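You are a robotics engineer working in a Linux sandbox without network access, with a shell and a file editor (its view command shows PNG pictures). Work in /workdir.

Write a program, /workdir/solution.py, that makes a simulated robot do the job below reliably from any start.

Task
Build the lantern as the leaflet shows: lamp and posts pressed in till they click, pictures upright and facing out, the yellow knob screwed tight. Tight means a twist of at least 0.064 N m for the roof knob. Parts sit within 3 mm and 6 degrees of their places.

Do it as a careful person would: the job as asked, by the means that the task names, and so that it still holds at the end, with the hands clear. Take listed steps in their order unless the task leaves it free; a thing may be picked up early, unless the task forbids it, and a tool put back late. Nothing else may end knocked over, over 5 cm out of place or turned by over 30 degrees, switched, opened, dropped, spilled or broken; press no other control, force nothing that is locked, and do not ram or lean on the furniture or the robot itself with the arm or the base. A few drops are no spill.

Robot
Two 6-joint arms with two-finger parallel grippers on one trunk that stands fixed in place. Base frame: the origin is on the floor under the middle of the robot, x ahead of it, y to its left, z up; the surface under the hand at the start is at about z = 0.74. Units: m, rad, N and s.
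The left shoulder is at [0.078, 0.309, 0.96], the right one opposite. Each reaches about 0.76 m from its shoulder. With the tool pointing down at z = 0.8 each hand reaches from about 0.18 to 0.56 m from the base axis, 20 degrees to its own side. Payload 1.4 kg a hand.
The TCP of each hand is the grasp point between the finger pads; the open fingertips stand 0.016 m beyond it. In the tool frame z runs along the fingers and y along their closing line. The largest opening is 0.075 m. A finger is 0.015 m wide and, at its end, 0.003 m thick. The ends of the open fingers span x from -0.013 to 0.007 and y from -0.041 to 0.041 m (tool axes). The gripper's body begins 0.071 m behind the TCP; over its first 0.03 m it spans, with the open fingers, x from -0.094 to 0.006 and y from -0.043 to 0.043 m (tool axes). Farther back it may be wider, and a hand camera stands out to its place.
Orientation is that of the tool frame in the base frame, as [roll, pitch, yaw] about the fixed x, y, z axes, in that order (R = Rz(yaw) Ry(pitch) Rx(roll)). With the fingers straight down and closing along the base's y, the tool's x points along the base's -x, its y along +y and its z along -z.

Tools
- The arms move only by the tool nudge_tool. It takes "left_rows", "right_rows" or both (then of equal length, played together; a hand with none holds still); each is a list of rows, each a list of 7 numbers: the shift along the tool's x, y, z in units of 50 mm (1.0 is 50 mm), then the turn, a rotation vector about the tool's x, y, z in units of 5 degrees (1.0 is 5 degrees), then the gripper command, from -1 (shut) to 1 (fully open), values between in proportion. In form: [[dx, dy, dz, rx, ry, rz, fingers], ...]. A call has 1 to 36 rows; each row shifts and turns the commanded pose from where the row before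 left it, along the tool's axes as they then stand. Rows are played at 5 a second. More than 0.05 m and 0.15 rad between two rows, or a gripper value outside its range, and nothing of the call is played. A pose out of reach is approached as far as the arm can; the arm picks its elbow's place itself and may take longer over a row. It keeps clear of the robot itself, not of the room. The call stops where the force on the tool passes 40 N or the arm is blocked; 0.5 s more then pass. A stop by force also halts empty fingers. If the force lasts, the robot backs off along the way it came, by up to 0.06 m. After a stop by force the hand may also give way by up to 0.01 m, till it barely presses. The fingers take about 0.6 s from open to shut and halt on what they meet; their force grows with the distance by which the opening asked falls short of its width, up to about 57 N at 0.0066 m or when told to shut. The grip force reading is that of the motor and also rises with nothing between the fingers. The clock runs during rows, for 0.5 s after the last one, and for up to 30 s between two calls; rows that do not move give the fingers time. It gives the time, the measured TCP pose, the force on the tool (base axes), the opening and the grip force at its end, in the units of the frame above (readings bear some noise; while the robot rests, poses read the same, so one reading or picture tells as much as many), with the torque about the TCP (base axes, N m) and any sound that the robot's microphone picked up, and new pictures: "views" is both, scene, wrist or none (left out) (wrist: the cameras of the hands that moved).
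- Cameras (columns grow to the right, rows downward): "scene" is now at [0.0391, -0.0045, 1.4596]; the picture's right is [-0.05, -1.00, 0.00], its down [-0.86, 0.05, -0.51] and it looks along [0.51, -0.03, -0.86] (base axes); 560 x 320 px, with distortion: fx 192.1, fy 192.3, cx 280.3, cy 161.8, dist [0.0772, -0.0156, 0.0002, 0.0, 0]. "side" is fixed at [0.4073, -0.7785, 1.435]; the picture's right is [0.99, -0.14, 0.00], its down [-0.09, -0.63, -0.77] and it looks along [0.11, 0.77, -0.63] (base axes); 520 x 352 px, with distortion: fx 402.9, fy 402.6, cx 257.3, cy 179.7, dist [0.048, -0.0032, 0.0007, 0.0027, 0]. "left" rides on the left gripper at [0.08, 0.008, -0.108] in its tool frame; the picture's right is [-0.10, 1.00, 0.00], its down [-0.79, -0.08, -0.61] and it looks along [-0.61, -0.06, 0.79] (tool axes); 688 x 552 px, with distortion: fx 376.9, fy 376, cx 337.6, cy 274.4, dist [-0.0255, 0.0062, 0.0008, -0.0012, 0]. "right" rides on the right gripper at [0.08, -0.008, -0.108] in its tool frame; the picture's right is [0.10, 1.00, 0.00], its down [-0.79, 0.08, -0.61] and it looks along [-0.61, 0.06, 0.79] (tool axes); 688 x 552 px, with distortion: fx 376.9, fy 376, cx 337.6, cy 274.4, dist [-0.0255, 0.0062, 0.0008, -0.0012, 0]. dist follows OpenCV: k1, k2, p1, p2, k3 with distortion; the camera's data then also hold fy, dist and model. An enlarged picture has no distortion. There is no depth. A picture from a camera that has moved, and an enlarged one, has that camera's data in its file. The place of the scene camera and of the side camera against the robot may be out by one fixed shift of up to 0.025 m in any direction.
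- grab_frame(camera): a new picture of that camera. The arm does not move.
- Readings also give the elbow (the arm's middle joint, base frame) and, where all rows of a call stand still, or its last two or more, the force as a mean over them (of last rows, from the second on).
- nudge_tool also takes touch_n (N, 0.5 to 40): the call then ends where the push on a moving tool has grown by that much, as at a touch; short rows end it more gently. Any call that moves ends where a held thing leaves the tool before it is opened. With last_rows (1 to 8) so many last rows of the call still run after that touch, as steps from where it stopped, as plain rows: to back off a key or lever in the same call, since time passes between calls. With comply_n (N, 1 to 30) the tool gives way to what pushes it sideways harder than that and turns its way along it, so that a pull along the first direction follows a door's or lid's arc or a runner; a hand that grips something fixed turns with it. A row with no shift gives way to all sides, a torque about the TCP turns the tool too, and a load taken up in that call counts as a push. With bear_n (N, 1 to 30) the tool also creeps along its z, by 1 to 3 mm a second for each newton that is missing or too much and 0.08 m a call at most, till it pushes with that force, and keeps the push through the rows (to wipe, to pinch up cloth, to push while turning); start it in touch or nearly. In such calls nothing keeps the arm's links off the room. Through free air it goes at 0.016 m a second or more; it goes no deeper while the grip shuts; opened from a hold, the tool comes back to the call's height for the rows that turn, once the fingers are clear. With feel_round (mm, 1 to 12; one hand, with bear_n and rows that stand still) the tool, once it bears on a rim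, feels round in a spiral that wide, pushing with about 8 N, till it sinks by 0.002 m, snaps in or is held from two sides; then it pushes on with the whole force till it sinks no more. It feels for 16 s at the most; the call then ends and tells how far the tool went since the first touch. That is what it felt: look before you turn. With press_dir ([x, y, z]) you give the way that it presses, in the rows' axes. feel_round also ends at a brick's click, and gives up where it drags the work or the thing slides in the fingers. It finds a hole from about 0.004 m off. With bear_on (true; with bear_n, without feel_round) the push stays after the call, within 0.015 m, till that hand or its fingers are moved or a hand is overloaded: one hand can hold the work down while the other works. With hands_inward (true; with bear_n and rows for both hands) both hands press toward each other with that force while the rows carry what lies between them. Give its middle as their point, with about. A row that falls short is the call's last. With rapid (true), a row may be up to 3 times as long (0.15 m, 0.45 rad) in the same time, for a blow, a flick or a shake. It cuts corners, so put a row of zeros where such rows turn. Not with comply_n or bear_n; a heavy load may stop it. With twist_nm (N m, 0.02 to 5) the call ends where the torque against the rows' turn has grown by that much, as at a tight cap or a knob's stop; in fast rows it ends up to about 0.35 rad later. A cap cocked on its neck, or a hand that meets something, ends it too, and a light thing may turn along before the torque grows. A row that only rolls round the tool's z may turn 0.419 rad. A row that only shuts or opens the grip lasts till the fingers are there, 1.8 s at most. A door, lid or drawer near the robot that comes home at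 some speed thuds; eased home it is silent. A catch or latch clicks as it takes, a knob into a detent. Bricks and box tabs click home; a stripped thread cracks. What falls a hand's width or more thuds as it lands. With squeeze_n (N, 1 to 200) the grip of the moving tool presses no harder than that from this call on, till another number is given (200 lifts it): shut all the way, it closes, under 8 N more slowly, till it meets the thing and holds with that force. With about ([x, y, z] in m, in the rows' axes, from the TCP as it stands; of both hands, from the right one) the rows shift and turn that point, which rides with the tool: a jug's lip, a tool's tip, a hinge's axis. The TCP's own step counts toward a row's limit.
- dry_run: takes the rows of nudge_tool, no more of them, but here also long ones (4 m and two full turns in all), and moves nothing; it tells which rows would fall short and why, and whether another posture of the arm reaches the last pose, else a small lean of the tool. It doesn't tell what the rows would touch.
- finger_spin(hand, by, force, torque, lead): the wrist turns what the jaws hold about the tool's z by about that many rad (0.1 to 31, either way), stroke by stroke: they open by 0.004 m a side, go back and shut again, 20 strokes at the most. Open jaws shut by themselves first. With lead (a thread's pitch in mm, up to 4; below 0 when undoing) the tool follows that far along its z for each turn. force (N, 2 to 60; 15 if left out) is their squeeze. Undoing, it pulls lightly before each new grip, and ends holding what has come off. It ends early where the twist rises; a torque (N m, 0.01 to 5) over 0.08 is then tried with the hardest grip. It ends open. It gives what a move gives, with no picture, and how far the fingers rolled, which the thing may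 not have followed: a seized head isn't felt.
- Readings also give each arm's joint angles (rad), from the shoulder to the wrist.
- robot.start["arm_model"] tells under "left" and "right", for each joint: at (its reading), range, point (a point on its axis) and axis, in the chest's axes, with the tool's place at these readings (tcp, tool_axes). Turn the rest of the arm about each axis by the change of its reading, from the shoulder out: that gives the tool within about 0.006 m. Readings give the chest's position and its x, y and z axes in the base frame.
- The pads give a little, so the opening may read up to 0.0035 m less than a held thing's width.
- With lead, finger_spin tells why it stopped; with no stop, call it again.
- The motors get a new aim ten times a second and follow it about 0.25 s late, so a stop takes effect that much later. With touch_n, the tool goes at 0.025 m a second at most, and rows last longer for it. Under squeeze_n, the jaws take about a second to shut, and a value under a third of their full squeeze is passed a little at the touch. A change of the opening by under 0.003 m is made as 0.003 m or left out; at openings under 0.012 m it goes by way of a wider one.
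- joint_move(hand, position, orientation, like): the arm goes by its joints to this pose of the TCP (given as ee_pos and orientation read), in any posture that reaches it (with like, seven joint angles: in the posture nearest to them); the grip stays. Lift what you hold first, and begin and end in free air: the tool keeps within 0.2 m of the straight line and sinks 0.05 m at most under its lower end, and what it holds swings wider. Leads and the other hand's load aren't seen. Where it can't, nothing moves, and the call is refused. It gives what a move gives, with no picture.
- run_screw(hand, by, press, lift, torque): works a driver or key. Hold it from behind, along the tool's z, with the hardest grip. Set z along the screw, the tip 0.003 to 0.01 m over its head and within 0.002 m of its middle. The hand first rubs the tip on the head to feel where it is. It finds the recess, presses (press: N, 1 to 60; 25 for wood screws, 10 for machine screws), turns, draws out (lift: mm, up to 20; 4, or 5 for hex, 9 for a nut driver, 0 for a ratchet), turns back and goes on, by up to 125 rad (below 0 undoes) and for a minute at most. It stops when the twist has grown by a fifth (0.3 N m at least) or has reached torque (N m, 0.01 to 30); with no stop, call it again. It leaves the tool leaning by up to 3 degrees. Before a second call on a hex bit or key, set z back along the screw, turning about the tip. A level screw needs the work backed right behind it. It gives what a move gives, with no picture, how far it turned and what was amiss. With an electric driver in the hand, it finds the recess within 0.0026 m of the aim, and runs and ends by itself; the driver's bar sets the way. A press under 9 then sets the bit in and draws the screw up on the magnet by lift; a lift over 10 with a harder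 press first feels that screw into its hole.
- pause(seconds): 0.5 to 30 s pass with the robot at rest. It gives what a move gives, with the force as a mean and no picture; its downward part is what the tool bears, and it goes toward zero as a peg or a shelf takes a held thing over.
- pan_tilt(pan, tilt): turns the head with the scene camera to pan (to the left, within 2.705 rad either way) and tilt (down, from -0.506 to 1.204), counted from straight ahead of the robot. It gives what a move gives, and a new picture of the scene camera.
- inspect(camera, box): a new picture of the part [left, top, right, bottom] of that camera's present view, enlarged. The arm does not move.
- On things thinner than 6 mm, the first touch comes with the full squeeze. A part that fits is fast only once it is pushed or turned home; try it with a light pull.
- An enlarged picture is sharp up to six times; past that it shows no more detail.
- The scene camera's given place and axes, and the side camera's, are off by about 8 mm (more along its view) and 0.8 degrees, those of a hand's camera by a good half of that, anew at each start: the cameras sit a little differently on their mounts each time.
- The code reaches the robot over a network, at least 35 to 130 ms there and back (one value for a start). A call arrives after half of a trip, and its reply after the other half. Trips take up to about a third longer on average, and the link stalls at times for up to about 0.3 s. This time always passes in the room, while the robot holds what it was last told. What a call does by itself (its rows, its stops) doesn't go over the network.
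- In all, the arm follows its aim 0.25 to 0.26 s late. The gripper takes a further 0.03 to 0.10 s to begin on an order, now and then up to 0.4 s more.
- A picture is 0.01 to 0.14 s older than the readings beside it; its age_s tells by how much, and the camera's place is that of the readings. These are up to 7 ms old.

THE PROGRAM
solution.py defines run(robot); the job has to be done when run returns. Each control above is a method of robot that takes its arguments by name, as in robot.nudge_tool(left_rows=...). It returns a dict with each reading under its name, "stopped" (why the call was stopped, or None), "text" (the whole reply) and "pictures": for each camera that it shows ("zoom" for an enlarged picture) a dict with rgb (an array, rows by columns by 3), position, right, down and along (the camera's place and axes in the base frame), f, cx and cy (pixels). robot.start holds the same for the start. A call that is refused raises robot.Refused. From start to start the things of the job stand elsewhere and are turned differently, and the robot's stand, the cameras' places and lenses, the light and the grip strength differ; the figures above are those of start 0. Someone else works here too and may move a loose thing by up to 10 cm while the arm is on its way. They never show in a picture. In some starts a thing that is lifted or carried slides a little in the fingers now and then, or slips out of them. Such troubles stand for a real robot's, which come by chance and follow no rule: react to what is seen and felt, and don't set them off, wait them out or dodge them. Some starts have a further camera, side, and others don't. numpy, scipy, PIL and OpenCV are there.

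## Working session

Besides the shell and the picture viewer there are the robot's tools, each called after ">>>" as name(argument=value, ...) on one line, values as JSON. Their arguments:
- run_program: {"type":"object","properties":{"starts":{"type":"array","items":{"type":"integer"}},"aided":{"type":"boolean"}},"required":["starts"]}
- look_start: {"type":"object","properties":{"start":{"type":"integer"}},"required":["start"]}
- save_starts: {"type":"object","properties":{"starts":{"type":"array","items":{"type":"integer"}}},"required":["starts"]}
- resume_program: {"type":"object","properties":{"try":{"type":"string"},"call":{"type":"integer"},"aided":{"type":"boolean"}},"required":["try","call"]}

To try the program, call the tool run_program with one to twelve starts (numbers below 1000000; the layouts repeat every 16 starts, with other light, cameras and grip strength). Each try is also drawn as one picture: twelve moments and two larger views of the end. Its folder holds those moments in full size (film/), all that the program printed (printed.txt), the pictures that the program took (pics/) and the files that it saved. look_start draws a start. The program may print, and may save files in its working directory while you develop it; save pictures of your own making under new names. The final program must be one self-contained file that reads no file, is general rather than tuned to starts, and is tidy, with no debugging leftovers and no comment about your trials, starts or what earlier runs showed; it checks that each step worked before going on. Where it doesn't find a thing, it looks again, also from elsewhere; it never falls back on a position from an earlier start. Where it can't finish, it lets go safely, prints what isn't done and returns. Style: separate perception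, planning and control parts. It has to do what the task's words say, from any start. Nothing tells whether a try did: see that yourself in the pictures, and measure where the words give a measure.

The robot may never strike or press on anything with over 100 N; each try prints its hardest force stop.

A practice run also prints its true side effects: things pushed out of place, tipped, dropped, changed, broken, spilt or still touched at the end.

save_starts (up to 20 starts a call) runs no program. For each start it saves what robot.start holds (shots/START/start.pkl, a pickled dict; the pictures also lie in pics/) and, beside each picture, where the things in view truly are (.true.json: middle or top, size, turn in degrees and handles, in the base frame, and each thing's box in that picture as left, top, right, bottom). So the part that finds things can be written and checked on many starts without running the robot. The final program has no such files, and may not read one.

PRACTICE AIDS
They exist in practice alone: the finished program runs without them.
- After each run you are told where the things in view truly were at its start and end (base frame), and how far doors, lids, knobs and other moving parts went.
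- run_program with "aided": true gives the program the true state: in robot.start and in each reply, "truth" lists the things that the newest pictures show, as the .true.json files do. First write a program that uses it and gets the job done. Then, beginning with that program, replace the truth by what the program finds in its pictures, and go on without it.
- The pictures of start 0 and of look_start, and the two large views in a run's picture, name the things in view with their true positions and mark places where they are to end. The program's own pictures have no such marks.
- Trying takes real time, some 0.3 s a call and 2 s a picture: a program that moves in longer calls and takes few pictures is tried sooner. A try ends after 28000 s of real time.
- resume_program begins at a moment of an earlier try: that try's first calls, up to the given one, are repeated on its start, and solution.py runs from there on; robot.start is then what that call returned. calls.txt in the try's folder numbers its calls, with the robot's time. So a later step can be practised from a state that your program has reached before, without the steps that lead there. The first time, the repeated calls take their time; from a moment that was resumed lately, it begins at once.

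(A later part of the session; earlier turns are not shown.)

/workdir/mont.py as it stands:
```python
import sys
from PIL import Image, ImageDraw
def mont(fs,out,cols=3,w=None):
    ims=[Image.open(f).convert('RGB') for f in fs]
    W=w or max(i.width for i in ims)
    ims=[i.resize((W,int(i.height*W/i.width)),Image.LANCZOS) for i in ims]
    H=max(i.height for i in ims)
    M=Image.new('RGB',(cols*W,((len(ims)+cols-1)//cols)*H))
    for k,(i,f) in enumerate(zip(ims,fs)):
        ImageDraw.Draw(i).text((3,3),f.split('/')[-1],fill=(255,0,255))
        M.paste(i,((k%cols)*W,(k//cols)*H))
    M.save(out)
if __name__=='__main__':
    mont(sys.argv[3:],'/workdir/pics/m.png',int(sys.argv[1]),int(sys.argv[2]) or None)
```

```bash
cd /workdir && cat exp/dev.py build.sh sm.sh lg.sh exp/ed.py exp/st.py exp/rf.py exp/bench.py; ls exp; nproc; free -g
```

```text
# ================================================================ DEV
import pickle, time, traceback, os
np.set_printoptions(precision=1, suppress=True, linewidth=220)
DEV = dict(n=0, calls=0, truth={}, t0=time.time(), t=0)
def say(*a):
    with open('log.txt', 'a') as f: print('[%d]' % DEV['calls'], *a, file=f)
def _draw(view, m, T):
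    im = view.rgb.copy()
    if len(m.local):
        e, _ = m.errors(T)
        for p, w, ee in zip(view.project(apply(T, m.local)), m.weight, e):
            c = (0, 255, 0) if w > 0 and abs(ee) < 1.2 else (255, 0, 255) if w > 0 else (0, 80, 255)
            if abs(p).max() < 5000: cv2.circle(im, tuple((p * 16).round().astype(int).tolist()), 14, c, -1, cv2.LINE_AA, 4)
    return im
def _save(tag, view, fit, extra):
    DEV['n'] += 1
    name = 'v%03d_%s_%s' % (DEV['n'], view.camera, tag.replace(' ', ''))
    cv2.imwrite(name + '.jpg', _draw(view, fit.match, fit.pose)[:, :, ::-1], [1, 85])
    DEV.setdefault('fits', {})[DEV['n']] = dict(tag=tag, camera=view.camera, f=view.f, centre=view.centre, pose=view.pose, shot=view.shot, result=fit.pose, **extra)
    return name[:4]
def _names(covers):
    names = {id(v.shape): k + '.shape' for k, v in globals().items() if isinstance(v, Kind)}
    names.update({id(PALM): 'PALM', id(CAMERA_MOUNT): 'CAMERA_MOUNT'}); names.update({id(l): 'LINKS[%d]' % i for i, l in enumerate(LINKS)})
    return [(names.get(id(s)) or 'fingers(%d)' % round(2 * (s.corners[:, 1].max() / MM - FINGER_SECTIONS[-1][3])), T, g) for s, T, g in covers]
def hook(cls, name):
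    def deco(f):
        old = getattr(cls, name)
        setattr(cls, name, lambda *a, **k: f(old, *a, **k))
    return deco
@hook(View, '__init__')
def _(old, self, camera, picture):
    old(self, camera, picture); self.shot = DEV['shot'] = DEV.get('shot', 0) + 1
    if KEEP: DEV.setdefault('shots', {})[self.shot] = cv2.imencode('.jpg', self.rgb, [1, 97, cv2.IMWRITE_JPEG_SAMPLING_FACTOR, cv2.IMWRITE_JPEG_SAMPLING_FACTOR_444])[1].tobytes()
@hook(Eyes, 'fit')
def _(old, self, view, shape, guess, covariance, covers):
    f = old(self, view, shape, guess, covariance, covers); DEV['fit'] = (f, dict(guess=guess, cov=covariance, covers=_names(covers))); return f
@hook(Belief, 'surprise')
def _(old, *a):
    s = old(*a); DEV.setdefault('su', []).append(round(s)); return s
@hook(Eyes, 'measure')
def _(old, self, view, thing, *a, **k):
    DEV['fit'] = None; DEV['su'] = []; C = self.world.cameras[view.camera].T
    ok = old(self, view, thing, *a, **k)
    if DEV['fit']:
        f, ex = DEV['fit']; d = twist(inv(ex['guess']) @ f.pose); R = (C @ f.pose)[:3, :3]
        say('   ', _save(thing.kind.name, view, f, ex), view.camera, thing.kind.name, 'ok' if ok else 'NOT SEEN', '%.2f/%d' % (f.share, f.count), DEV['su'], R @ d[:3] / MM, R @ d[3:] / DEG)
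    return ok
@hook(Eyes, 'mount_wrist')
def _(old, self, side):
    DEV['su'] = []; ok = old(self, side); f, ex = DEV['fit']
    say('   ', _save('fingers', f.match.view, f, ex), 'mount', side, ok, '%.2f' % f.share, DEV['su']); return ok
@hook(Eyes, 'best_rest')
def _(old, self, view, kind, spot, covers):
    f = old(self, view, kind, spot, covers); T = self.world.cameras[view.camera].T
    say('   ', _save('find' + kind.name, view, f, dict(spot=spot, cam=T, covers=_names(covers))), 'find', view.camera, kind.name, '%.2f/%d' % (f.share, f.count), apply(T @ f.pose, kind.shape.middle) / MM, 'yaw %.0f tilt %.0f' % (yaw_of(T @ f.pose) / DEG, tilt_of(T @ f.pose) / DEG))
    return f
@hook(Arm, 'glide')
def _(old, self, postures, *a, **k):
    try: return old(self, postures, *a, **k)
    finally:
        point = DEV.get('point', PAD); T = self.hand.forward(postures[-1]); DEV.setdefault('tries', []).append((apply(self.hand.T, point) - apply(T, point)) / MM)
        if VERBOSE: say('      glide', len(postures), DEV['tries'][-1], 'dq', ((self.hand.q - postures[-1]) * 1e3).round().astype(int), 'lag', (self.lag() * 1e3).round().astype(int))
@hook(Arm, 'push')
def _(old, self, force, point, *a, **k):
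    T = self.hand.T; r = old(self, force, point, *a, **k)
    say('      push', force, (apply(self.hand.T, point) - apply(T, point)) / MM)
    return r
VERBOSE = False
@hook(Arm, 'settle')
def _(old, self, T, tolerance, point=PAD, *a, **k):
    DEV['point'] = point; DEV['tries'] = []; r = old(self, T, tolerance, point, *a, **k); DEV['point'] = PAD
    if DEV['tries']: say('    settle', np.linalg.norm(np.array(DEV['tries'])[:, :2], axis=1), (apply(self.hand.T, point) - apply(T, point)) / MM, rotvec(self.hand.T @ inv(T)) / DEG)
    return r
@hook(Planner, 'next_move')
def _(old, self, thing, *a, **k):
    t = time.time(); m = old(self, thing, *a, **k); g = m.grasp.tool
    say('  PLAN %s from %s %s w%.0f c=%.1f tilt %.0f yaw %.0f -> %s %s %.1fs' % (thing.kind.name, thing.middle / MM, m.hand.side, m.grasp.width, m.cost, angle_about(g[:3, 1], -EZ, g[:3, 2]) / DEG, np.arctan2(-g[0, 1], g[1, 1]) / DEG, m.goal[:3, 3] / MM, '' if m.final else 'STAGE', time.time() - t))
    return m
@hook(Setback, '__init__')
def _(old, self, *a): old(self, *a); say('  SETBACK', a[0][:80])
@hook(Builder, 'watch')
def _(old, self, arm, fitting):
    old(self, arm, fitting); say('  watch', twist(fitting.miss()) / spread(1, 1), 'aside %.1f' % (fitting.aside() / MM))
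@hook(Builder, 'check_hold')
def _(old, self, arm, part, *o):
    L = part.local; r = old(self, arm, part, *o); d = twist(part.local @ inv(L)) / spread(1, 1)
    if abs(d).max() > 1.5 or not o: say('  hold', 'w %.1f' % (arm.hand.width / MM), d, r)
    return r
@hook(Builder, 'leave')
def _(old, self, fitting):
    try: old(self, fitting)
    finally: say('  left', fitting.part.known, fitting.part.clicked, twist(fitting.miss()) / spread(1, 1))
@hook(Arm, 'close')
def _(old, self, *a):
    r = old(self, *a); k = self.world.knob; say('  closed %.1f' % r, k.local[:3, 3] / MM if k.parent is self.world.roof else ''); return r
@hook(Arm, 'wring')
def _(old, self, *a):
    q = self.hand.q[5]; r = old(self, *a); say('  wring %.2f moved %.0f mrad' % (r, 1e3 * (self.hand.q[5] - q))); return r
@hook(Planner, 'stroke')
def _(old, self, *a):
    r = old(self, *a); say('  stroke', len(r)); return r
@hook(Builder, 'search')
def _(old, self, thing):
    say('  SEARCH', thing.kind.name); return old(self, thing)
class Spy:
    def __init__(self, robot): DEV['robot'] = robot
    def __reduce__(self): return (str, ('robot',))
    def __getattr__(self, name):
        robot = DEV['robot']; f = getattr(robot, name)
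        if name in ('start', 'Refused'): return f
        def call(**k):
            DEV['calls'] += 1
            try: r = f(**k)
            except robot.Refused as e: say('REFUSED', name, e); raise
            DEV['t'] = r.get('t', DEV['t']); DEV['last'] = r
            if name not in ('inspect', 'grab_frame', 'pan_tilt'):
                odd = [l for l in r['text'].split('\n') if l.split(':')[0] not in robot.start and 'allow' not in l and 'mean' not in l and 'queeze' not in l]
                if odd or r['stopped']: say('    >>', name, [l[:150] for l in odd])
            return r
        return call
def truth(b, *names):
    r = DEV['robot'].grab_frame(camera='scene'); DEV['calls'] += 1
    for t in r.get('truth', {}).get('things', []) if isinstance(r.get('truth'), dict) else r.get('truth', []):
        if not names or any(n in t['name'] for n in names):
            near = min(b.world.known(), key=lambda th: norm(th.middle - t['centre']) + (th.kind.name != t['name'].split()[-1]))
            say('    TRUTH', t['name'], np.array(t['centre']) / MM, t.get('yaw'), t.get('tilt'), 'mine off', (near.middle - t['centre']) / MM, '%.1f' % (yaw_of(near.T) / DEG))
class _P(pickle.Pickler):
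    def persistent_id(self, o):
        if isinstance(o, Spy): return 'Spy'
        if isinstance(o, Kind): return next(k for k, v in globals().items() if v is o)
        if isinstance(o, type) and globals().get(o.__name__) is o and o.__module__ == Spy.__module__: return o.__name__
class _U(pickle.Unpickler):
    def persistent_load(self, k): return Spy(DEV['robot']) if k == 'Spy' else globals()[k]
def checkpoint(b, index):
    for v in b.eyes.lenses.values(): v.blurs = {}; v.rgb = v.rgb[:2, :2]
    _P(open('state_%d.pkl' % DEV['calls'], 'wb')).dump((b, index, DEV['calls']))
def run(robot):
    first = 0
    if RESUME:
        DEV['robot'] = robot; b, first, DEV['calls'] = _U(open(RESUME, 'rb')).load()
    else: b = Builder(Spy(robot))
    try:
        for i, (name, step) in list(enumerate(b.steps()))[first:LAST]:
            say('STEP', i, name, 'real %.0fs' % (time.time() - DEV['t0']))
            if i: checkpoint(b, i)
            if hasattr(b, 'attempt'):
                if not b.attempt(step): say('GAVE UP', name); print('GAVE UP', name); break
            else: step()
        else: say("ALL DONE"); checkpoint(b, LAST)
        if 'extra' in globals(): extra(b)
        elif LAST == 99: b.attempt(b.stand_clear)
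        if 'truth' in robot.start and b.world.known(): truth(b)
    except Exception: traceback.print_exc(file=__import__('sys').stdout)
    print('END real %.0fs cpu %.0fs' % (time.time() - DEV['t0'], time.process_time()))
    pickle.dump(DEV.get('fits'), open('fits.pkl', 'wb'))
    for k, v in DEV.get('shots', {}).items(): open('s%03d.bin' % k, 'wb').write(v)
#!/bin/bash
# usage: build.sh final | build.sh [LAST] [RESUME file] [extra file]
cd /workdir
if [ "$1" = final ]; then cat src/*.py > solution.py; exit; fi
cat src/*.py exp/dev.py $3 > solution.py
echo "LAST=${1:-99}; RESUME='${2:+/workdir/$2}'; KEEP=True" >> solution.py
python exp/lint.py
#!/bin/bash
# usage: sm.sh RUN -- oddities of each start of a run
for f in /workdir/runs/$1*/log.txt; do echo "== $(basename $(dirname $f))"; python /workdir/exp/sm.py $f; done
#!/bin/bash
# usage: lg.sh RUN FROMSTEP [TOSTEP]  -- log without the plain good sightings
f=$(ls -d /workdir/runs/$1*)/log.txt
sed -n "/STEP $2 /,/STEP ${3:-99} /p" $f | grep -v " ok 0\.[6-9].* \[[0-9]\] \| ok 1\.00.* \[[0-9]\] " | sed 's/  */ /g; s/\[ /[/g; s/ \]/]/g' | cut -c1-150
def sub(path, old, new, count=1):
    p='/workdir/'+path; s=open(p).read()
    assert s.count(old)>=1, 'missing: '+old[:60]
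    assert count!=1 or s.count(old)==1, 'ambiguous: '+old[:60]
    open(p,'w').write(s.replace(old,new))
def between(path, a, b, new):
    p='/workdir/'+path; s=open(p).read()
    assert s.count(a)==1, 'start: '+a
    i=s.index(a); j=s.index(b,i+1) if b else len(s)
    open(p,'w').write(s[:i]+new+s[j:])
import glob,sys
exec(compile(''.join(open(f).read() for f in sorted(glob.glob('/workdir/src/*.py'))+['/workdir/exp/dev.py']),'sol','exec'))
def say(*a): print(*a)
def state(run,call=None):
    fs=sorted(glob.glob('/workdir/runs/%s*/state_%s.pkl'%(run,call or '*')),key=lambda f:int(f.split('_')[-1][:-4]))
    DEV['robot']=None
    class U(_U):
        def find_class(self,m,n):
            return globals()[n] if m=='<run_path>' else super().find_class(m,n)
    return U(open(fs[-1],'rb')).load()[0]
KEEP=False
import json
from PIL import Image
def pic(f):
    d=json.load(open(f[:-3]+'json')); d['rgb']=np.array(Image.open(f).convert('RGB')); return d
# offline re-fitting of saved fits
exec(open('/workdir/exp/lib.py').read())
def load_fit(run,n,fits=None):
    fits=fits or pickle.load(open('/workdir/runs/%s/fits.pkl'%run,'rb')); f=fits[n]
    v=View.__new__(View); v.camera=f['camera']; v.f=f['f']; v.centre=f['centre']; v.pose=f['pose']; v.blurs={}
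    v.rgb=cv2.imdecode(np.fromfile('/workdir/runs/%s/s%03d.bin'%(run,f['shot']),np.uint8),1); v.size=np.array(v.rgb.shape[1::-1])
    covers=[(eval(n),T,g) for n,T,g in f['covers']]
    kind=next((k for k in globals().values() if isinstance(k,Kind) and k.name==f['tag'].replace('find','')),None)
    return v,kind,covers,f
def refit(run,ns=None,show=False,cols=3,w=460):
    fits=pickle.load(open('/workdir/runs/%s/fits.pkl'%run,'rb')); ims=[]
    for n in ns or fits:
        if 'guess' not in fits[n] or fits[n]['tag']=='fingers': continue
        v,k,cv,f=load_fit(run,n,fits)
        fit=Eyes.fit(None,v,k.shape,f['guess'],f['cov'],cv)
        R=(v.pose@fit.pose)[:3,:3]; d=twist(inv(f['result'])@fit.pose)
        print(n,v.camera,k.name,'%.2f/%d'%(fit.share,fit.count),R@d[:3]/MM,R@d[3:]/DEG)
        ims.append(draw(v,[(fit.match,fit.pose)]))
    if show: sheet(ims,cols,w)
# usage: bench.py 'glob' kind1,kind2 [wb]
exec(open('/workdir/exp/rf.py').read())
import glob,sys,os,collections
from multiprocessing import Pool
def gains(run,fits):
    G={}
    for n,f in fits.items():
        if f['camera'] not in G and f['tag']!='fingers' and f['tag']!='findleaflet':
            G[f['camera']]=white_balance(load_fit(run,n,fits)[0].rgb)
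    return G
def loadwb(run,n,fits,G):
    v,k,cv,f=load_fit(run,n,fits)
    if G: v.rgb=np.clip(v.rgb*G[v.camera],0,255).astype(np.uint8)
    return v,k,cv,f
def one(run):
    fits=pickle.load(open('/workdir/runs/%s/fits.pkl'%run,'rb')); out=[]
    G=gains(run,fits) if len(sys.argv)>3 else None
    for n,f in fits.items():
        if 'guess' not in f or f['tag'] not in sys.argv[2].split(',') or (run in('037_start6','037_start8') and n>70): continue
        v,k,cv,f=loadwb(run,n,fits,G); fit=Eyes.fit(None,v,k.shape,f['guess'],f['cov'],cv)
        vis=fit.match.outline.sum()/k.shape.visible_edges(f['guess'])[1].sum()
        d=twist(inv(f['guess'])@fit.pose); S=Sighting(fit,k.shape) if fit.count>5 else None
        if S is not None:
            r=S.rest-S.rows@twist(inv(fit.pose)@f['guess']); su=r@np.linalg.solve(S.rows@f['cov']@S.rows.T+S.noise,r)
        else: su=0
        out.append((run,n,k.name,v.camera,fit.share,fit.count,vis,su))
    return out
if __name__=='__main__':
    R=sum(Pool(2).map(one,[os.path.basename(r) for r in sorted(glob.glob('/workdir/runs/'+sys.argv[1]))]),[])
    pickle.dump(R,open('/workdir/exp/bench.pkl','wb'))
    for k in sys.argv[2].split(','):
        r=[x for x in R if x[2]==k and x[6]>.3]; s=np.array([x[4] for x in r]); su=np.array([x[7] for x in r])
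        print(k,len(s),'mean %.3f'%s.mean(),'<.55:',(s<.55).sum(),'<.7:',(s<.7).sum(),'su>20:',(su>20).sum(),'su>45:',(su>45).sum(),[x[0][2:3]+x[0][9:]+':%d'%x[1] for x in r if x[4]<.55][:14])
arm.py
bench.pkl
bench.py
colors.py
dbg.py
dev.py
dims.py
e1.py
e2.py
e3.py
e4.py
e5.py
e6.py
ed.py
fb.py
fd.py
ff.py
ff2.py
fk.py
fr.py
k.py
kin0.py
lib.py
lint.py
meas.py
p4.py
p5.py
rf.py
sm.py
st.py
t_cal.py
t_noway.py
t_site.py
tw.py
x1.py
x2.py
x3.py
2
               total        used        free      shared  buff/cache   available
Mem:               3           0           3           0           0           3
Swap:              0           0           0
```

```bash
cd /workdir && ./lg.sh 037_start6 3 4 | head -90
```

```text
[36] STEP 3 the lamp real 71s
[39] v024 scene roof ok 1.00/220 [10] [-0.7 0.6 1.6] [0.1 0.6 -0.1]
[41] PLAN lamp from [356.6 310.9 758.2] left w38 c=1.4 tilt 35 yaw -111 -> [491.1 -48.7 765.8] 0.4s
[47] settle [2. 0.3] [-0.2 0.3 0.1] [-0.8 0.5 1.]
[50] settle [3.5 0.7] [-0.3 0.6 1.5] [0.2 0.2 0.1]
[53] closed 36.6 
[55] hold w 36.6 [0.9 -0.3 0.1 -0.4 -0.1 -0.5] [True]
[57] watch [3.8 2. 26.1 -0. -0.9 0.6] aside 4.1
[59] settle [1.2 0.5] [-0.2 0.5 -1.] [-0.1 0.3 0.1]
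[60] v032 left lamp NOT SEEN 0.49/33 [] [-0.1 0. 0.1] [-0.1 0.4 0.1]
[61] v034 left lamp NOT SEEN 0.42/30 [] [2.5 -1.5 -1.] [4.2 0. 0.2]
[61] watch [-0.6 0.3 11.2 -0.1 0.4 0.1] aside 0.6
[63] push 3 [-0.6 0. -0.7]
[64] push 5 [-0.2 0.5 -0.4]
[65] v035 left lamp NOT SEEN 0.47/30 [] [0.2 -0.4 -1.1] [4.8 1.3 -0.]
[66] v037 left lamp NOT SEEN 0.54/34 [] [3.4 -2.5 -0.] [0.9 -0. 3.4]
[66] watch [0.2 -0.4 9. -0.5 -0. 0.] aside 0.5
[69] hold w 36.6 [-1.8 1. 3.3 -0.6 5.1 0.2] [True, True]
[69] watch [-0.9 1.2 8.9 5.1 3.1 0.3] aside 2.0
[75] settle [0.9 2.2 0.9 1. 1.4 1.9] [-1.3 1.4 -0.2] [0.2 0. -0.]
[76] v040 left lamp NOT SEEN 0.55/38 [] [1.1 -1.6 0.1] [-0.3 -0.1 0.8]
[77] v042 left lamp ok 0.64/46 [12] [0.3 -2.4 0.3] [-1.2 -0.6 21.7]
[77] hold w 36.6 [-0.8 -6. 1.5 -18.4 -1.5 -11.2] [True, True]
[77] watch [-3.5 -0.7 12.2 -1.3 -0.2 21.5] aside 6.0
[81] settle [2.7 2.3 1.1 0.4] [0.2 -0.4 1.] [-0.2 -0.2 0.3]
[82] watch [-0.1 -1. 12.9 -0.2 -0.1 0.6] aside 1.1
[83] settle [0.5] [-0.3 -0.4 -0.7] [-0.3 -0. 0.7]
[84] watch [-0.4 -0.4 11.1 -0.2 0.2 0.9] aside 0.5
[86] push 3 [-0.4 0.3 -0.7]
[87] push 5 [-0.6 -0.4 -0.5]
[88] watch [0.6 -0.9 9. -0.8 0. 1.3] aside 1.1
[91] watch [0.4 -0.7 18.9 -0.6 0.4 1.4] aside 1.0
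[97] settle [1.2 1. 1.2 0.5 1.4 1.1] [-0.6 0.9 -2.1] [0.5 0.1 0.9]
[98] watch [-0.4 0.7 9.9 0.5 0.3 0.9] aside 0.9
[100] push 3 [-0.5 0.3 -0.9]
[101] push 5 [-0.1 0.3 -0.5]
[102] watch [0.4 0. 9.1 -0.5 -0.3 1.] aside 0.5
[105] watch [-0.2 1.4 15.8 0.2 0.3 1.1] aside 1.5
[107] settle [1.5 0.4] [-0.2 -0.3 0.6] [0.1 -0. 0.2]
[108] watch [-0.3 -0.2 12.5 0.3 -0.1 0.2] aside 0.3
[110] push 3 [-0.6 0.1 -0.4]
[111] push 5 [-0.8 -0.1 -1.]
[112] watch [0.6 -0.7 9. -0.2 -0.3 0.4] aside 0.7
[114] SETBACK the lamp does not go in
[119] v062 left lamp ok 0.59/43 [3] [-0.2 0.5 -0.2] [0.5 -0.7 -0.5]
[119] hold w 36.8 [0.1 -0.2 0. 0.1 0.3 0.7] [True]
[121] watch [-1.7 0.3 23.9 0.2 -0. -0.1] aside 1.7
[125] settle [2.2 1.4 1.1 0.4] [-0.3 0.2 -0.4] [0.1 -0.2 -0.]
[126] watch [-0.4 0.2 11.7 0.1 -0.1 0.1] aside 0.4
[128] push 3 [-1.6 -0.7 -1.]
[129] push 5 [0.3 0.8 -0.4]
[130] watch [1.2 -0.5 9. -0.7 -0.4 0.6] aside 1.3
[133] watch [0.9 -0.1 18. -0.4 -0.1 0.7] aside 1.0
[139] settle [1.5 1. 0.9 1.8 1.2 1.5] [1.2 1. -1.2] [0.3 -0.2 1.]
[140] watch [1.4 0.7 10.8 0.1 -0.1 1.] aside 1.5
[146] settle [2.3 1. 1.6 1.3 1. 0.8] [0.2 -0.8 0.1] [0.3 -0.1 0.1]
[147] watch [-0.3 -0.8 12. 0.5 0. 0.1] aside 0.8
[149] push 3 [-0.5 0.4 -1.2]
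[150] push 5 [-0.2 0.6 -0.6]
[151] watch [1.1 -0.3 8.9 0.1 -0.1 0.3] aside 1.1
[154] watch [0.6 0.3 19.2 0.2 -0.1 0.2] aside 0.6
[157] settle [0.7 1.4 0.7] [0.6 -0.2 -0.] [0.5 -0.1 0.4]
[158] watch [0.5 -0.5 11.8 0.6 -0.1 0.5] aside 0.6
[160] push 3 [-0.9 -0.1 -0.6]
[161] push 5 [0. 0.2 -0.8]
[162] watch [0.3 -0.5 8.8 0.4 -0.2 0.5] aside 0.4
[165] watch [-1.2 0.9 15.7 0.7 0.2 0.5] aside 1.3
[170] settle [1.6 0.6 1. 1.3 0.5] [0.1 0.5 0.9] [0.4 -0.1 0.3]
[171] watch [0. 0.3 13. 0.4 -0.1 0.3] aside 0.4
[173] push 3 [-0.5 0.1 -0.8]
[174] push 5 [-0.4 0.3 -0.8]
[175] watch [1.4 -0.9 8.9 0. -0.5 0.5] aside 1.5
[177] SETBACK the lamp does not go in
[182] hold w 36.8 [0.2 -0.3 -0.1 -0.1 0.1 1.2] [True]
[184] watch [0.7 0.2 24.4 -0.1 -0.1 0.2] aside 0.7
[185] settle [0.2] [-0.3 -0.1 -1.2] [-0. 0. 0.1]
[186] watch [-0.3 0.3 10.6 -0. 0.1 0.3] aside 0.3
[188] push 3 [-1.2 -1. -0.8]
[189] push 5 [-0.6 0.1 -0.8]
[190] watch [0.4 -0.1 8.9 -0.6 -0.4 0.6] aside 0.5
[193] watch [-0.2 0.2 17.9 -0.6 0. 0.7] aside 0.2
[196] settle [2.6 1.2 0.5] [-0.5 0.2 -0.3] [0.1 0.2 0.2]
[197] watch [-1.5 -0.3 11.7 0.1 0.5 0.1] aside 1.6
[199] settle [1.7 0.3] [0.2 -0.1 -0.] [-0.1 0.3 0.2]
[200] watch [0.1 -0.2 11.9 -0.1 0.3 0.2] aside 0.3
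[202] push 3 [0.5 0.4 -1.]
[203] push 5 [-0.3 0.3 -1.]
[204] v103 left lamp ok 0.57/31 [0] [0.1 -0.1 0.1] [0. 0.1 0.1]
[204] watch [2.7 -1.7 8.8 -0.3 -0.2 0.4] aside 2.8
[207] watch [3.8 -2.8 21.9 -0.9 -0.7 0.] aside 3.9
```

```bash
cd /workdir && for r in 036_start1 036_start2 036_start3 036_start4 037_start17 037_start19 037_start5 037_start6 037_start7 037_start8 037_start10 037_start11 037_start12 037_start13 037_start14; do echo "== $r"; sed -n "/STEP 3 /,/STEP 4 /p" runs/$r/log.txt | grep "PLAN\|SETBACK\|left " | grep -v " v[0-9]" | cut -c1-150 | head -6;  sed -n "/STEP 3 /,/STEP 4 /p" runs/$r/log.txt | grep -c "push 3"; done
```

```text
== 036_start1
[40]   PLAN lamp from [411.9 342.1 758.3] left w38 c=2.1 tilt 0 yaw 90 -> [301.6 494.8 758.2] STAGE 2.7s
[65]   PLAN lamp from [309.2 478.5 758.3] left w38 c=1.3 tilt 35 yaw -60 -> [384.   -1.1 766.1]  0.1s
[96]   left True False [-0.3  0.2  1.7  0.1  0.4 -0.1]
[96]   PLAN lamp from [383.   -0.6 784.8] right w38 c=0.8 tilt 0 yaw -19 -> [382.9  -0.6 767.8]  0.1s
[114]   left True True [-0.   0.   0.4 -0.   0.1 -0.1]
1
== 036_start2
[41]   PLAN lamp from [497.2  37.5 758.2] right w18 c=3.5 tilt -20 yaw -0 -> [ 311.4 -544.7  758.1] STAGE 3.3s
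[67]   PLAN lamp from [ 324.  -530.7  758.3] right w38 c=1.4 tilt 35 yaw 60 -> [355.2 -26.8 766.1]  0.1s
[95]   left True False [-0.3  0.2  1.7 -0.1  0.5  0. ]
[95]   PLAN lamp from [354.8 -26.4 784.7] right w38 c=0.7 tilt -0 yaw -36 -> [354.7 -26.5 767.7]  0.2s
[113]   left True True [ 0.   0.2  0.1  0.4  0.  -0.1]
1
== 036_start3
[40]   PLAN lamp from [491.6 -96.9 758.2] right w38 c=2.6 tilt 0 yaw -30 -> [ 264.7 -491.4  758.2] STAGE 2.7s
[66]   PLAN lamp from [ 250.3 -501.   758.4] right w38 c=1.3 tilt 35 yaw -150 -> [362.5 247.6 766. ]  0.1s
[109]   left True False [-0.1  0.1  1.7 -0.1  0.7  0.1]
[109]   PLAN lamp from [361.7 246.9 784.7] left w38 c=0.6 tilt -1 yaw -93 -> [361.7 246.7 767.7]  0.1s
[128]   left True True [ 0.1  0.   0.5  0.1 -0.2  0.1]
2
== 036_start4
[40]   PLAN lamp from [379.9 313.9 758. ] left w38 c=2.3 tilt -20 yaw -38 -> [357.8 193.1 757.9] STAGE 2.8s
[64]   PLAN lamp from [359.7 208.5 758.2] left w38 c=1.3 tilt 35 yaw 82 -> [467.  -47.2 765.9]  0.1s
[102]   left True False [ 0.2  0.1  1.6  0.6  0.1 -0. ]
[102]   PLAN lamp from [466.5 -46.4 784.4] right w38 c=1.1 tilt -9 yaw -18 -> [466.3 -46.3 767.4]  0.1s
[126]   left True True [ 0.  -0.   0.4 -0.  -0.   0. ]
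4
== 037_start17
[50]   PLAN lamp from [410.  341.6 758.3] left w38 c=2.1 tilt 0 yaw 90 -> [271.5 155.3 758.2] STAGE 2.0s
[74]   PLAN lamp from [279.2 170.5 758.4] left w38 c=1.2 tilt 34 yaw 60 -> [383.6  -1.7 766.1]  0.1s
[104]   left True False [-0.1  0.2  1.6  0.1  0.5 -0. ]
[104]   PLAN lamp from [382.4  -0.4 784.7] right w38 c=0.8 tilt 0 yaw -18 -> [382.3  -0.3 767.7]  0.3s
[122]   left True True [ 0.   0.   0.3  0.   0.  -0. ]
1
== 037_start19
[40]   PLAN lamp from [493.7 -96.6 758.2] right w38 c=2.6 tilt 0 yaw -30 -> [ 358.4 -365.2  758.2] STAGE 1.5s
[64]   PLAN lamp from [ 350.6 -380.5  758.3] right w38 c=1.4 tilt 35 yaw -120 -> [364.  248.1 766.1]  0.1s
[89]   left True False [-0.2  0.2  1.8 -0.   0.5 -0.1]
[89]   PLAN lamp from [364.1 248.3 784.8] left w38 c=0.6 tilt -0 yaw -93 -> [364.  248.2 767.8]  0.1s
[110]   left True True [-0.   0.   0.2  0.1 -0.2  0.1]
1
== 037_start5
[42]   PLAN lamp from [324.8 328.  758.1] left w38 c=1.4 tilt 35 yaw 127 -> [451.  -19.7 765.9]  0.3s
[70]   left True False [-0.2 -0.2  1.6  0.1  0.6  0.1]
[70]   PLAN lamp from [449.2 -20.  784.5] right w38 c=1.1 tilt -9 yaw -25 -> [449.  -19.9 767.5]  0.1s
[93]   left True False [ 0.3 -0.1  1.5  0.  -0.  -0. ]
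[93]   SETBACK the lamp has not clicked
[96]   PLAN lamp from [449.6 -20.7 784.3] right w38 c=1.1 tilt -10 yaw 65 -> [449.6 -20.6 767.3]  0.2s
3
== 037_start6
[41]   PLAN lamp from [356.6 310.9 758.2] left w38 c=1.4 tilt 35 yaw -111 -> [491.1 -48.7 765.8]  0.4s
[114]   SETBACK the lamp does not go in
[177]   SETBACK the lamp does not go in
[231]   SETBACK the lamp does not go in
[333]   SETBACK the lamp does not go in
[391]   SETBACK the lamp does not go in
24
== 037_start7
[40]   PLAN lamp from [482.5 384.1 758.3] left w38 c=2.2 tilt 0 yaw 45 -> [315.6 406.4 758.2] STAGE 3.1s
[64]   PLAN lamp from [318.8 389.7 758.5] left w38 c=1.3 tilt 35 yaw -74 -> [414.3  -2.6 765.8]  0.1s
[92]   left True False [-0.1  0.1  1.7  0.1  0.4 -0.1]
[92]   PLAN lamp from [411.9  -1.8 784.4] left w38 c=1.0 tilt 0 yaw -107 -> [411.8  -1.7 767.4]  0.1s
[107]   left True True [-0.   0.1  0.5 -0.1  0.2  0.1]
1
== 037_start8
[39]   PLAN lamp from [477.1  30.4 758.2] left w18 c=3.2 tilt -20 yaw -4 -> [391.3 416.9 758.1] STAGE 1.6s
[62]   PLAN lamp from [387.9 398.4 758.3] left w38 c=1.4 tilt -47 yaw 85 -> [324.  -22.3 765.8]  0.2s
[119]   SETBACK the lamp does not go in
[168]   SETBACK the lamp does not go in
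[232]   SETBACK the lamp does not go in
[278]   SETBACK the lamp does not go in
24
== 037_start10
[41]   PLAN lamp from [554.9  12.  758.2] right w38 c=1.5 tilt -47 yaw -4 -> [ 371.4 -107.5  765.9]  0.1s
[119]   SETBACK the lamp does not go in
[148]   left True False [-0.3  0.4  3.7 -0.2  0.   0. ]
[148]   PLAN lamp from [ 371.5 -107.9  786.6] right w38 c=0.4 tilt 0 yaw 32 -> [ 371.4 -107.9  769.6]  0.1s
[164]   left True True [-0.  -0.   0.5 -0.1  0.  -0.1]
6
== 037_start11
[42]   PLAN lamp from [ 266.6 -210.8  758.2] right w38 c=2.3 tilt 15 yaw -17 -> [ 313.8 -286.6  758.2] STAGE 2.2s
[65]   PLAN lamp from [ 309.9 -269.9  758.3] right w38 c=1.3 tilt 35 yaw 103 -> [ 470.6 -213.6  765.9]  0.1s
[89]   left True False [-0.1  0.2  1.7 -0.1  0.3  0. ]
[89]   PLAN lamp from [ 469.5 -213.5  784.6] right w38 c=0.7 tilt -0 yaw -48 -> [ 469.5 -213.6  767.6]  0.1s
[106]   left True True [ 0.1  0.1  0.5  0.1 -0.1 -0. ]
1
== 037_start12
0
== 037_start13
[42]   PLAN lamp from [ 242.7 -191.6  758.2] left w38 c=2.8 tilt -20 yaw -80 -> [342.9 283.2 758.2] STAGE 3.0s
[69]   PLAN lamp from [340.  298.4 758.5] left w38 c=1.3 tilt 35 yaw 99 -> [371.  -78.2 765.9]  0.1s
[130]   left True False [-0.2  0.3  1.8  0.1  0.4 -0.1]
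[130]   PLAN lamp from [369.9 -77.4 784.7] right w38 c=0.6 tilt 1 yaw -18 -> [369.8 -77.3 767.7]  0.1s
[151]   left True True [-0.   0.   0.5  0.1  0.  -0. ]
4
== 037_start14
[39]   PLAN lamp from [522.9 272.2 758.2] left w38 c=1.8 tilt 0 yaw 34 -> [305.3 496.3 758.2] STAGE 8.7s
[66]   PLAN lamp from [309.8 478.8 758.3] left w38 c=3.8 tilt -52 yaw 105 -> [310.4   9.7 765.8]  0.1s
[85]   SETBACK out of the left arm's reach
[90]   SETBACK out of the left arm's reach
[95]   SETBACK out of the left arm's reach
[100]   SETBACK out of the left arm's reach
0
```

```bash
cd /workdir && ls runs/037_start6/v0[0-4]*lamp* && python mont.py 3 520 $(ls runs/037_start6/v0[0-4]*lamp* | head -9)
```

```text
runs/037_start6/v008_scene_findlamp.jpg
runs/037_start6/v026_scene_lamp.jpg
runs/037_start6/v027_left_lamp.jpg
runs/037_start6/v028_left_lamp.jpg
runs/037_start6/v029_left_lamp.jpg
runs/037_start6/v030_left_lamp.jpg
runs/037_start6/v032_left_lamp.jpg
runs/037_start6/v034_left_lamp.jpg
runs/037_start6/v035_left_lamp.jpg
runs/037_start6/v037_left_lamp.jpg
runs/037_start6/v038_left_lamp.jpg
runs/037_start6/v040_left_lamp.jpg
runs/037_start6/v042_left_lamp.jpg
runs/037_start6/v043_left_lamp.jpg
runs/037_start6/v045_left_lamp.jpg
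runs/037_start6/v047_left_lamp.jpg
runs/037_start6/v049_left_lamp.jpg
```

View /workdir/pics/m.png

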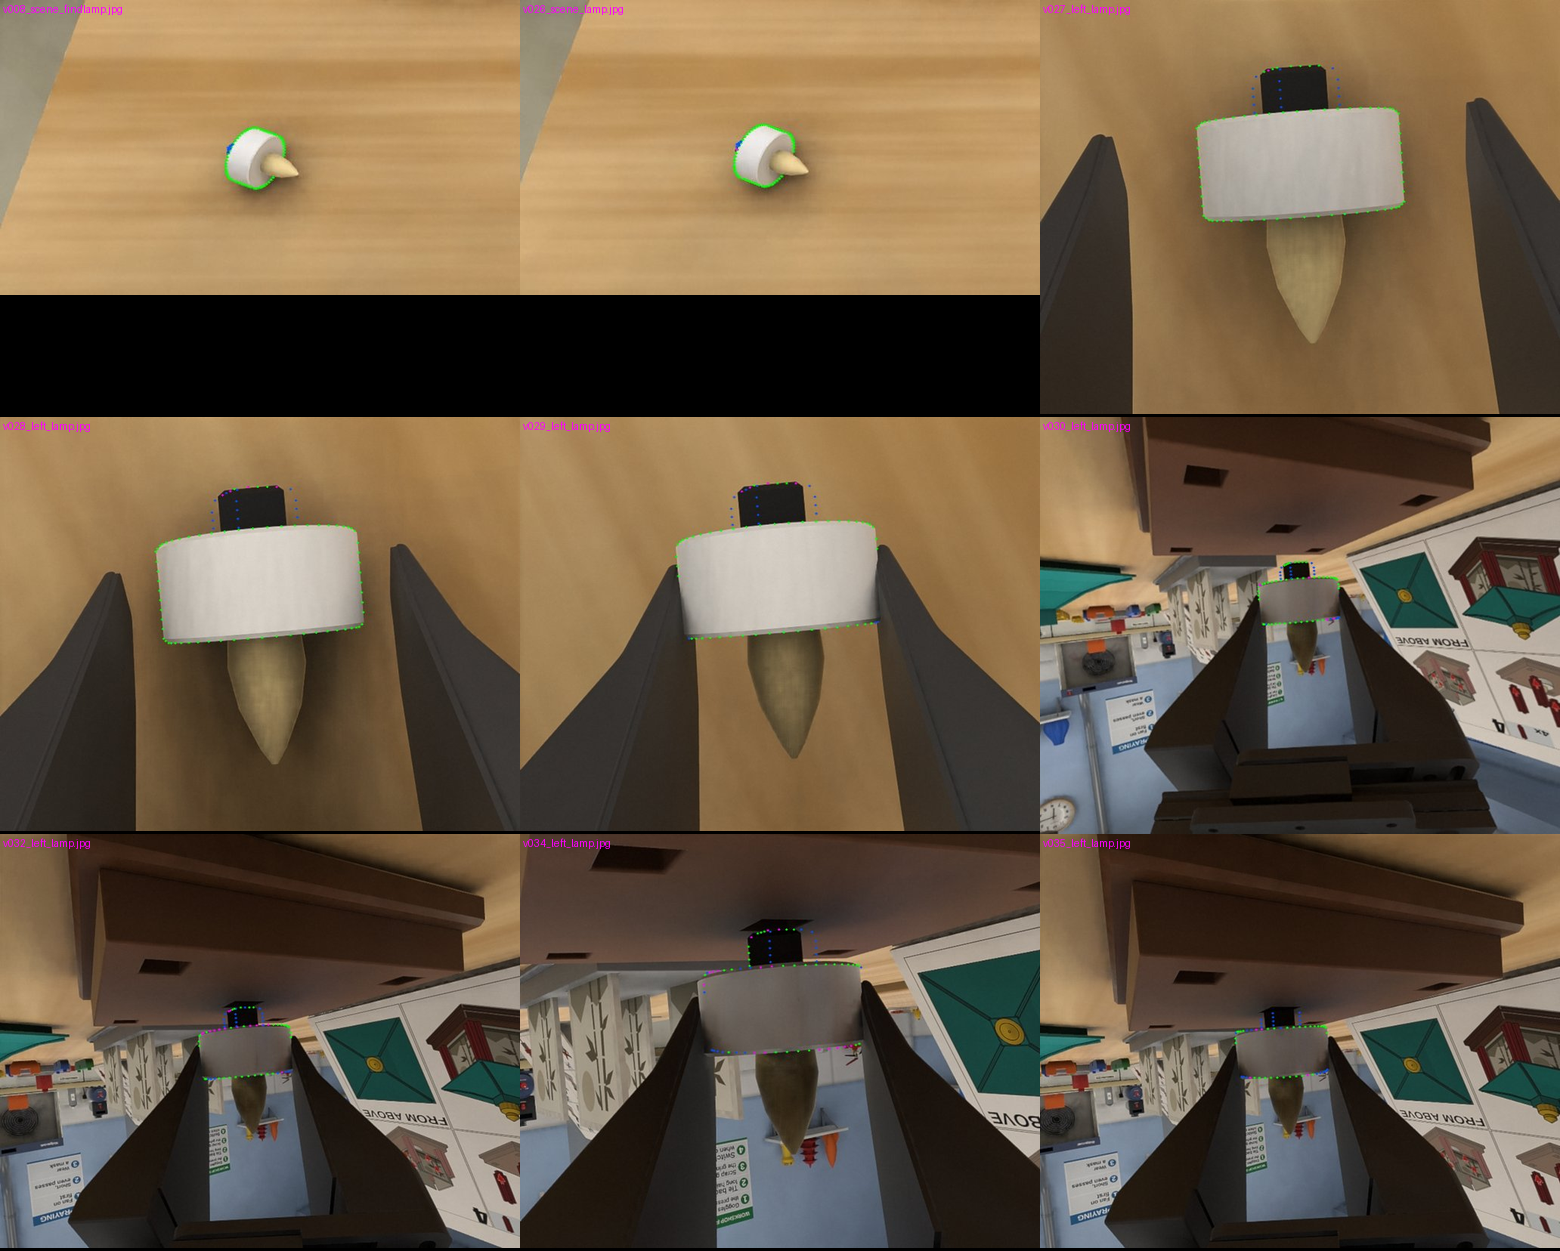

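```bash
cd /workdir && ./lg.sh 037_start5 3 4 | tail -42; echo; ./lg.sh 037_start11 4 5 | head -90
```

```text
[37] STEP 3 the lamp real 68s
[42] PLAN lamp from [324.8 328. 758.1] left w38 c=1.4 tilt 35 yaw 127 -> [451. -19.7 765.9] 0.3s
[46] settle [0.7] [0.4 -1.3 0.9] [-0.1 -0.4 -0.6]
[50] settle [3.4 3.1 1.1] [-0.8 -0.7 -0.1] [-0.5 0.1 0.2]
[52] settle [1.] [-0.8 -0.6 -0.1] [-0.2 -0.2 0.1]
[54] closed 36.7 
[56] hold w 36.8 [0.4 -0. 0. 0.8 -0.1 0.5] [True]
[59] watch [-1.5 0.3 23.2 0.5 0.3 -0.4] aside 1.6
[61] settle [2.6 0.4] [-0.4 -0. -0.6] [0.5 -0.2 -0.6]
[62] watch [-0.3 0.7 11.3 0.5 0. -0.5] aside 0.8
[64] push 3 [-2.7 -0.1 -4.9]
[65] push 5 [-1.2 0.5 -3.]
[66] watch [-0.5 -0.2 1.6 0.7 -0.3 -1.2] aside 0.6
[70] left True False [-0.2 -0.2 1.6 0.1 0.6 0.1]
[70] PLAN lamp from [449.2 -20. 784.5] right w38 c=1.1 tilt -9 yaw -25 -> [449. -19.9 767.5] 0.1s
[75] settle [1.4] [0.1 -0.7 0.4] [0.3 0.4 -0.3]
[78] settle [1.1 0.7] [0.7 -0.1 -0.1] [0.2 -0. -0.4]
[80] settle [0.8] [-0.4 -0.7 -1.] [0.1 0.4 -0.3]
[82] closed 37.0 
[83] push 6 [-0.6 0.4 -1.7]
[84] push 12 [-0.4 -0.4 -1.4]
[85] push 17 [-0.8 0. -1.]
[86] push 22 [-1.8 -1. -2.1]
[87] push 26 [-0.1 -0.7 -0.9]
[88] push 30 [-2.5 -0.9 -5.2]
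[89] push 34 [0.1 -0.2 -0.9]
[93] left True False [0.3 -0.1 1.5 0. -0. -0.]
[93] SETBACK the lamp has not clicked
[96] PLAN lamp from [449.6 -20.7 784.3] right w38 c=1.1 tilt -10 yaw 65 -> [449.6 -20.6 767.3] 0.2s
[101] settle [0.7 1.2] [1.2 0.1 2.1] [-0.2 -0.5 0.3]
[103] settle [0.4] [-0. -0.5 0.] [-0.1 -0.2 0.3]
[106] closed 35.2 
[107] push 6 [-0.6 0.8 -1.2]
[108] >> nudge_tool ['heard: snap']
[108] push 12 [-0.8 0. -2.2]
[112] left True True [-0. 0. 0.4 0.1 0.1 -0.]
[112] STEP 4 the base real 195s

[106] STEP 4 the base real 179s
[112] PLAN knob from [269.8 -66.3 752.3] right w25 c=0.6 tilt 15 yaw -30 -> [301. -254.7 752.2] 1.2s
[116] settle [1.] [-0.4 1.5 0.5] [-0.2 -0.1 0.6]
[118] settle [0.8] [-0.7 0.5 0.1] [0. 0. -0.1]
[121] closed 24.8 
[123] hold w 24.8 [-0.1 -0. -0.2 0.1 0.1 0.] [True]
[125] hold w 24.8 [0. 0. -0.1 0.1 0. 0.] [True]
[126] settle [1.6] [-0.3 -1.5 -0.5] [-0.2 0.2 0.1]
[132] PLAN lamp from [470.6 -213.5 782.8] right w38 c=0.8 tilt -0 yaw 42 -> [270. -80. 766.] 0.1s
[137] settle [1.8 1.3] [-1. -0.9 -0.7] [0.3 0.3 -0.3]
[140] settle [0.1 0.3] [-0.1 -0.2 0.] [0.3 0.2 -0.]
[143] closed 37.1 
[146] >> nudge_tool ['stopped in row 8 (right hand): the held thing left the tool; the commanded pose is now the measured one']
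[147] SETBACK the right arm was stopped: stopped in row 8 (right hand): the held thing left th
[154] v067 find scene base 0.99/286 [441.3 -179.5 764.1] yaw 45 tilt 0
[155] v068 scene roof ok 1.00/207 [13] [-0.5 0.8 1.2] [0.4 0.4 -0.]
[157] PLAN lamp from [441.5 -180.1 783.5] right w38 c=0.9 tilt 0 yaw -45 -> [269.9 -80. 766.5] 0.2s
[162] settle [1.3 0.8] [0.8 0.3 1.] [0. -0.2 0.4]
[164] settle [0.6] [-0.7 -0.2 -0.3] [0.3 -0.1 -0.1]
[166] >> nudge_tool ['heard: pop']
[167] closed 35.2 
[169] v074 right base NOT SEEN 0.47/50 [] [4.5 1.9 -1.6] [0.7 -1.5 0.6]
[170] v075 right base NOT SEEN 0.42/76 [] [-2.3 1.4 -17.8] [3.2 -8.1 0.9]
[170] SETBACK the lamp came out of the base
[176] v076 find scene base 0.96/294 [441.5 -180.1 754.] yaw 45 tilt 0
[177] hold w 35.2 [-0.2 -0. 0.2 -0.2 0.2 0.] [True]
[179] watch [-4.7 -1.3 22.5 -0.3 0.5 0.1] aside 4.8
[184] settle [1.9 1.5 1. 0.8 0.4] [0.3 0.3 0.9] [-0. 0. -0.2]
[185] watch [0.5 0.3 13.1 -0.1 0.1 -0.2] aside 0.5
[187] push 3 [-0.6 -0.2 -3.8]
[188] watch [-0.2 0.5 1.7 -0.2 0.2 -0.2] aside 0.5
[189] push 6 [-0.1 -0.2 -0.7]
[190] push 12 [0.2 -0.8 -1.5]
[191] >> nudge_tool ['heard: snap']
[191] push 17 [-0.3 0.3 -1.5]
[195] left True True [0. 0.1 0.5 0.1 -0.1 -0.]
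[199] PLAN lamp from [441.8 -179.9 782.9] right w38 c=1.1 tilt -0 yaw 45 -> [270. -80. 766.] 0.1s
[204] settle [1.1 0.8] [0.7 0. 1.2] [0.4 -0. -0.4]
[207] settle [0.8 0.6] [0.6 0.3 1.2] [0. -0.2 0.]
[210] closed 36.8 
[214] hold w 37.1 [0. 0. -0. 0.1 -0. -0.] [True]
[215] settle [0.6] [-1.7 1.1 -0.] [-0.2 0.1 0.2]
[216] >> nudge_tool ['heard: pop']
[220] STEP 5 post 1 real 359s
```

```bash
cd /workdir && grep -h "heard" runs/03[4-7]*/log.txt | sed 's/.*heard/heard/' | sort | uniq -c; grep -H "heard" runs/03[4-7]*/log.txt | grep -v snap | cut -c1-140; grep -h -B1 "heard: snap" runs/03[67]*/log.txt | grep push | awk '{print $3}' | sort -n | uniq -c; grep -h "closed 3" runs/03[67]*/log.txt | awk '{print $3}' | sort -n | uniq -c | tr '\n' ';'
```

```text
      2 heard: pop']
     53 heard: snap']
runs/037_start11/log.txt:[166]     >> nudge_tool ['heard: pop']
runs/037_start11/log.txt:[216]     >> nudge_tool ['heard: pop']
     13 6
     24 12
     15 17
      1 34
      1 33.4;      9 35.2;      1 35.3;      2 36.4;      2 36.5;      3 36.6;      8 36.7;      5 36.8;      5 36.9;      5 37.0;      7 37.1;      1 39.5;
```

```bash
cd /workdir && ./lg.sh 037_start14 3 4 | tail -32; ./lg.sh 037_start13 3 4 | grep -v settle | head -50
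```

```text
[47] settle [4.2 0.8] [-0.8 0.1 -1.8] [-0.2 0.3 0.3]
[49] settle [0.6] [0.6 0. -0.3] [-0.2 0.1 0.4]
[51] closed 39.5 
[53] v029 left lamp ok 0.96/48 [28] [-0.7 1.5 -0.2] [-0.5 -0.1 10.5]
[53] hold w 39.5 [-0.6 0.2 -0. 0.6 0.2 -10.4] [True]
[56] hold w 39.5 [0.1 0. 0. 0.3 -0.1 -0.] [True]
[57] settle [1.4] [-0.3 -1.7 0.2] [0.2 -0. -0.5]
[66] PLAN lamp from [309.8 478.8 758.3] left w38 c=3.8 tilt -52 yaw 105 -> [310.4 9.7 765.8] 0.1s
[70] settle [1.8] [2. -0. 1.9] [-0.4 -0.5 0.6]
[72] settle [0.7] [-0.5 -0.4 -0.9] [-0.1 -0.2 -0.1]
[77] settle [1.9 2.6 2.1 1.2] [-0.9 -0.8 -0.9] [-0.5 0.2 -0.5]
[79] closed 37.1 
[81] v038 left lamp NOT SEEN 0.58/22 [] [-0. 0.7 -0.] [0.2 0. 0.2]
[82] hold w 37.1 [0.1 -0.2 0.2 -0.2 -2.8 -1.1] [True]
[85] hold w 37.1 [0.9 0.3 -0.8 2.3 -0.3 -0.2] [True, True]
[85] watch [-3.8 1.4 21.2 2.9 1.3 1.4] aside 4.2
[85] SETBACK out of the left arm's reach
[90] hold w 37.1 [0.3 0. -0.3 0. 0.2 0.] [True]
[90] SETBACK out of the left arm's reach
[95] hold w 37.1 [0.1 0. -0.1 0.1 0.1 -0.2] [True]
[95] SETBACK out of the left arm's reach
[100] hold w 37.1 [0.1 0. -0.1 0. 0.1 -0.1] [True]
[100] SETBACK out of the left arm's reach
[105] hold w 37.1 [0. 0. -0.1 -0.1 0.1 -0.] [True]
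[105] SETBACK out of the left arm's reach
[110] hold w 37.1 [0. 0. -0. 0. 0.1 -0.1] [True]
[110] SETBACK out of the left arm's reach
[110] GAVE UP the lamp
[113] v052 left lamp NOT SEEN 0.55/29 [] [0.2 1.5 0.3] [0.1 0.1 0.1]
[114] v053 left lamp NOT SEEN 0.53/23 [] [0.1 -3.3 1.7] [1.1 0.3 2.7]
[114] hold w 37.1 [0. -0. -0. 0. 0. 0.] [False]
[115] settle [0.7] [0.8 -0.3 0.] [-0.1 -0.3 0.1]
[37] STEP 3 the lamp real 70s
[42] PLAN lamp from [242.7 -191.6 758.2] left w38 c=2.8 tilt -20 yaw -80 -> [342.9 283.2 758.2] STAGE 3.0s
[54] closed 36.8 
[56] hold w 36.8 [-0.1 -0. -0.1 0.3 -0.1 0.1] [True]
[59] hold w 36.8 [-0. 0. 0. -0.1 0.1 -0.1] [True]
[69] PLAN lamp from [340. 298.4 758.5] left w38 c=1.3 tilt 35 yaw 99 -> [371. -78.2 765.9] 0.1s
[79] closed 36.5 
[81] hold w 36.5 [0.1 -0.1 -0.2 -0.5 -0.2 -0.2] [True]
[84] watch [0.1 -3.6 22. 0.1 0.1 -0.6] aside 3.6
[87] watch [0.3 0.8 11.3 0.1 0.2 -0.2] aside 0.8
[89] push 3 [-1.6 -0.9 -1.]
[90] push 5 [-1.5 -0.8 -0.9]
[91] watch [0.6 0.6 8.6 0. 0.3 -0.1] aside 0.6
[94] watch [-1.2 1.5 13.6 0.3 0.7 0.] aside 1.5
[99] watch [0.2 -0.5 12.9 -0.7 0.5 -0.4] aside 0.7
[101] push 3 [-2.5 -1.3 -1.2]
[102] push 5 [-1.1 -0.9 -1.]
[103] watch [0.5 -0.5 8.4 -1. 0.1 -0.2] aside 0.7
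[106] watch [-1. -0.5 15. -1. 0.8 -0.5] aside 1.2
[109] watch [-0.1 -1.3 11.9 -0. -0.2 0.1] aside 1.3
[113] watch [0.3 -0.4 12.1 -0.1 -0.2 0.2] aside 0.5
[115] push 3 [-1.3 -0.9 -0.8]
[116] push 5 [-1.6 -0.8 -1.4]
[117] watch [0.4 0.3 8.2 -0.1 -0.4 0.2] aside 0.4
[120] watch [-0.2 0.8 18. 0. -0.4 -0.2] aside 0.8
[123] v064 left base ok 0.87/186 [12] [1. 0.9 -0.1] [-0.1 -0. 0.]
[123] watch [-0.3 -0.4 11.6 -0.1 0. -0.3] aside 0.5
[125] push 3 [-2.5 -1.1 -2.7]
[126] watch [-0.1 0.3 4. 0.6 0. -0.3] aside 0.4
[130] left True False [-0.2 0.3 1.8 0.1 0.4 -0.1]
[130] PLAN lamp from [369.9 -77.4 784.7] right w38 c=0.6 tilt 1 yaw -18 -> [369.8 -77.3 767.7] 0.1s
[144] closed 36.5 
[145] push 6 [0.2 -0.1 -1.1]
[146] push 12 [0.2 -0.5 -1.]
[147] >> nudge_tool ['heard: snap']
[147] push 17 [-0.4 -0. -1.7]
[151] left True True [-0. 0. 0.5 0.1 0. -0.]
[151] STEP 4 the base real 266s
```

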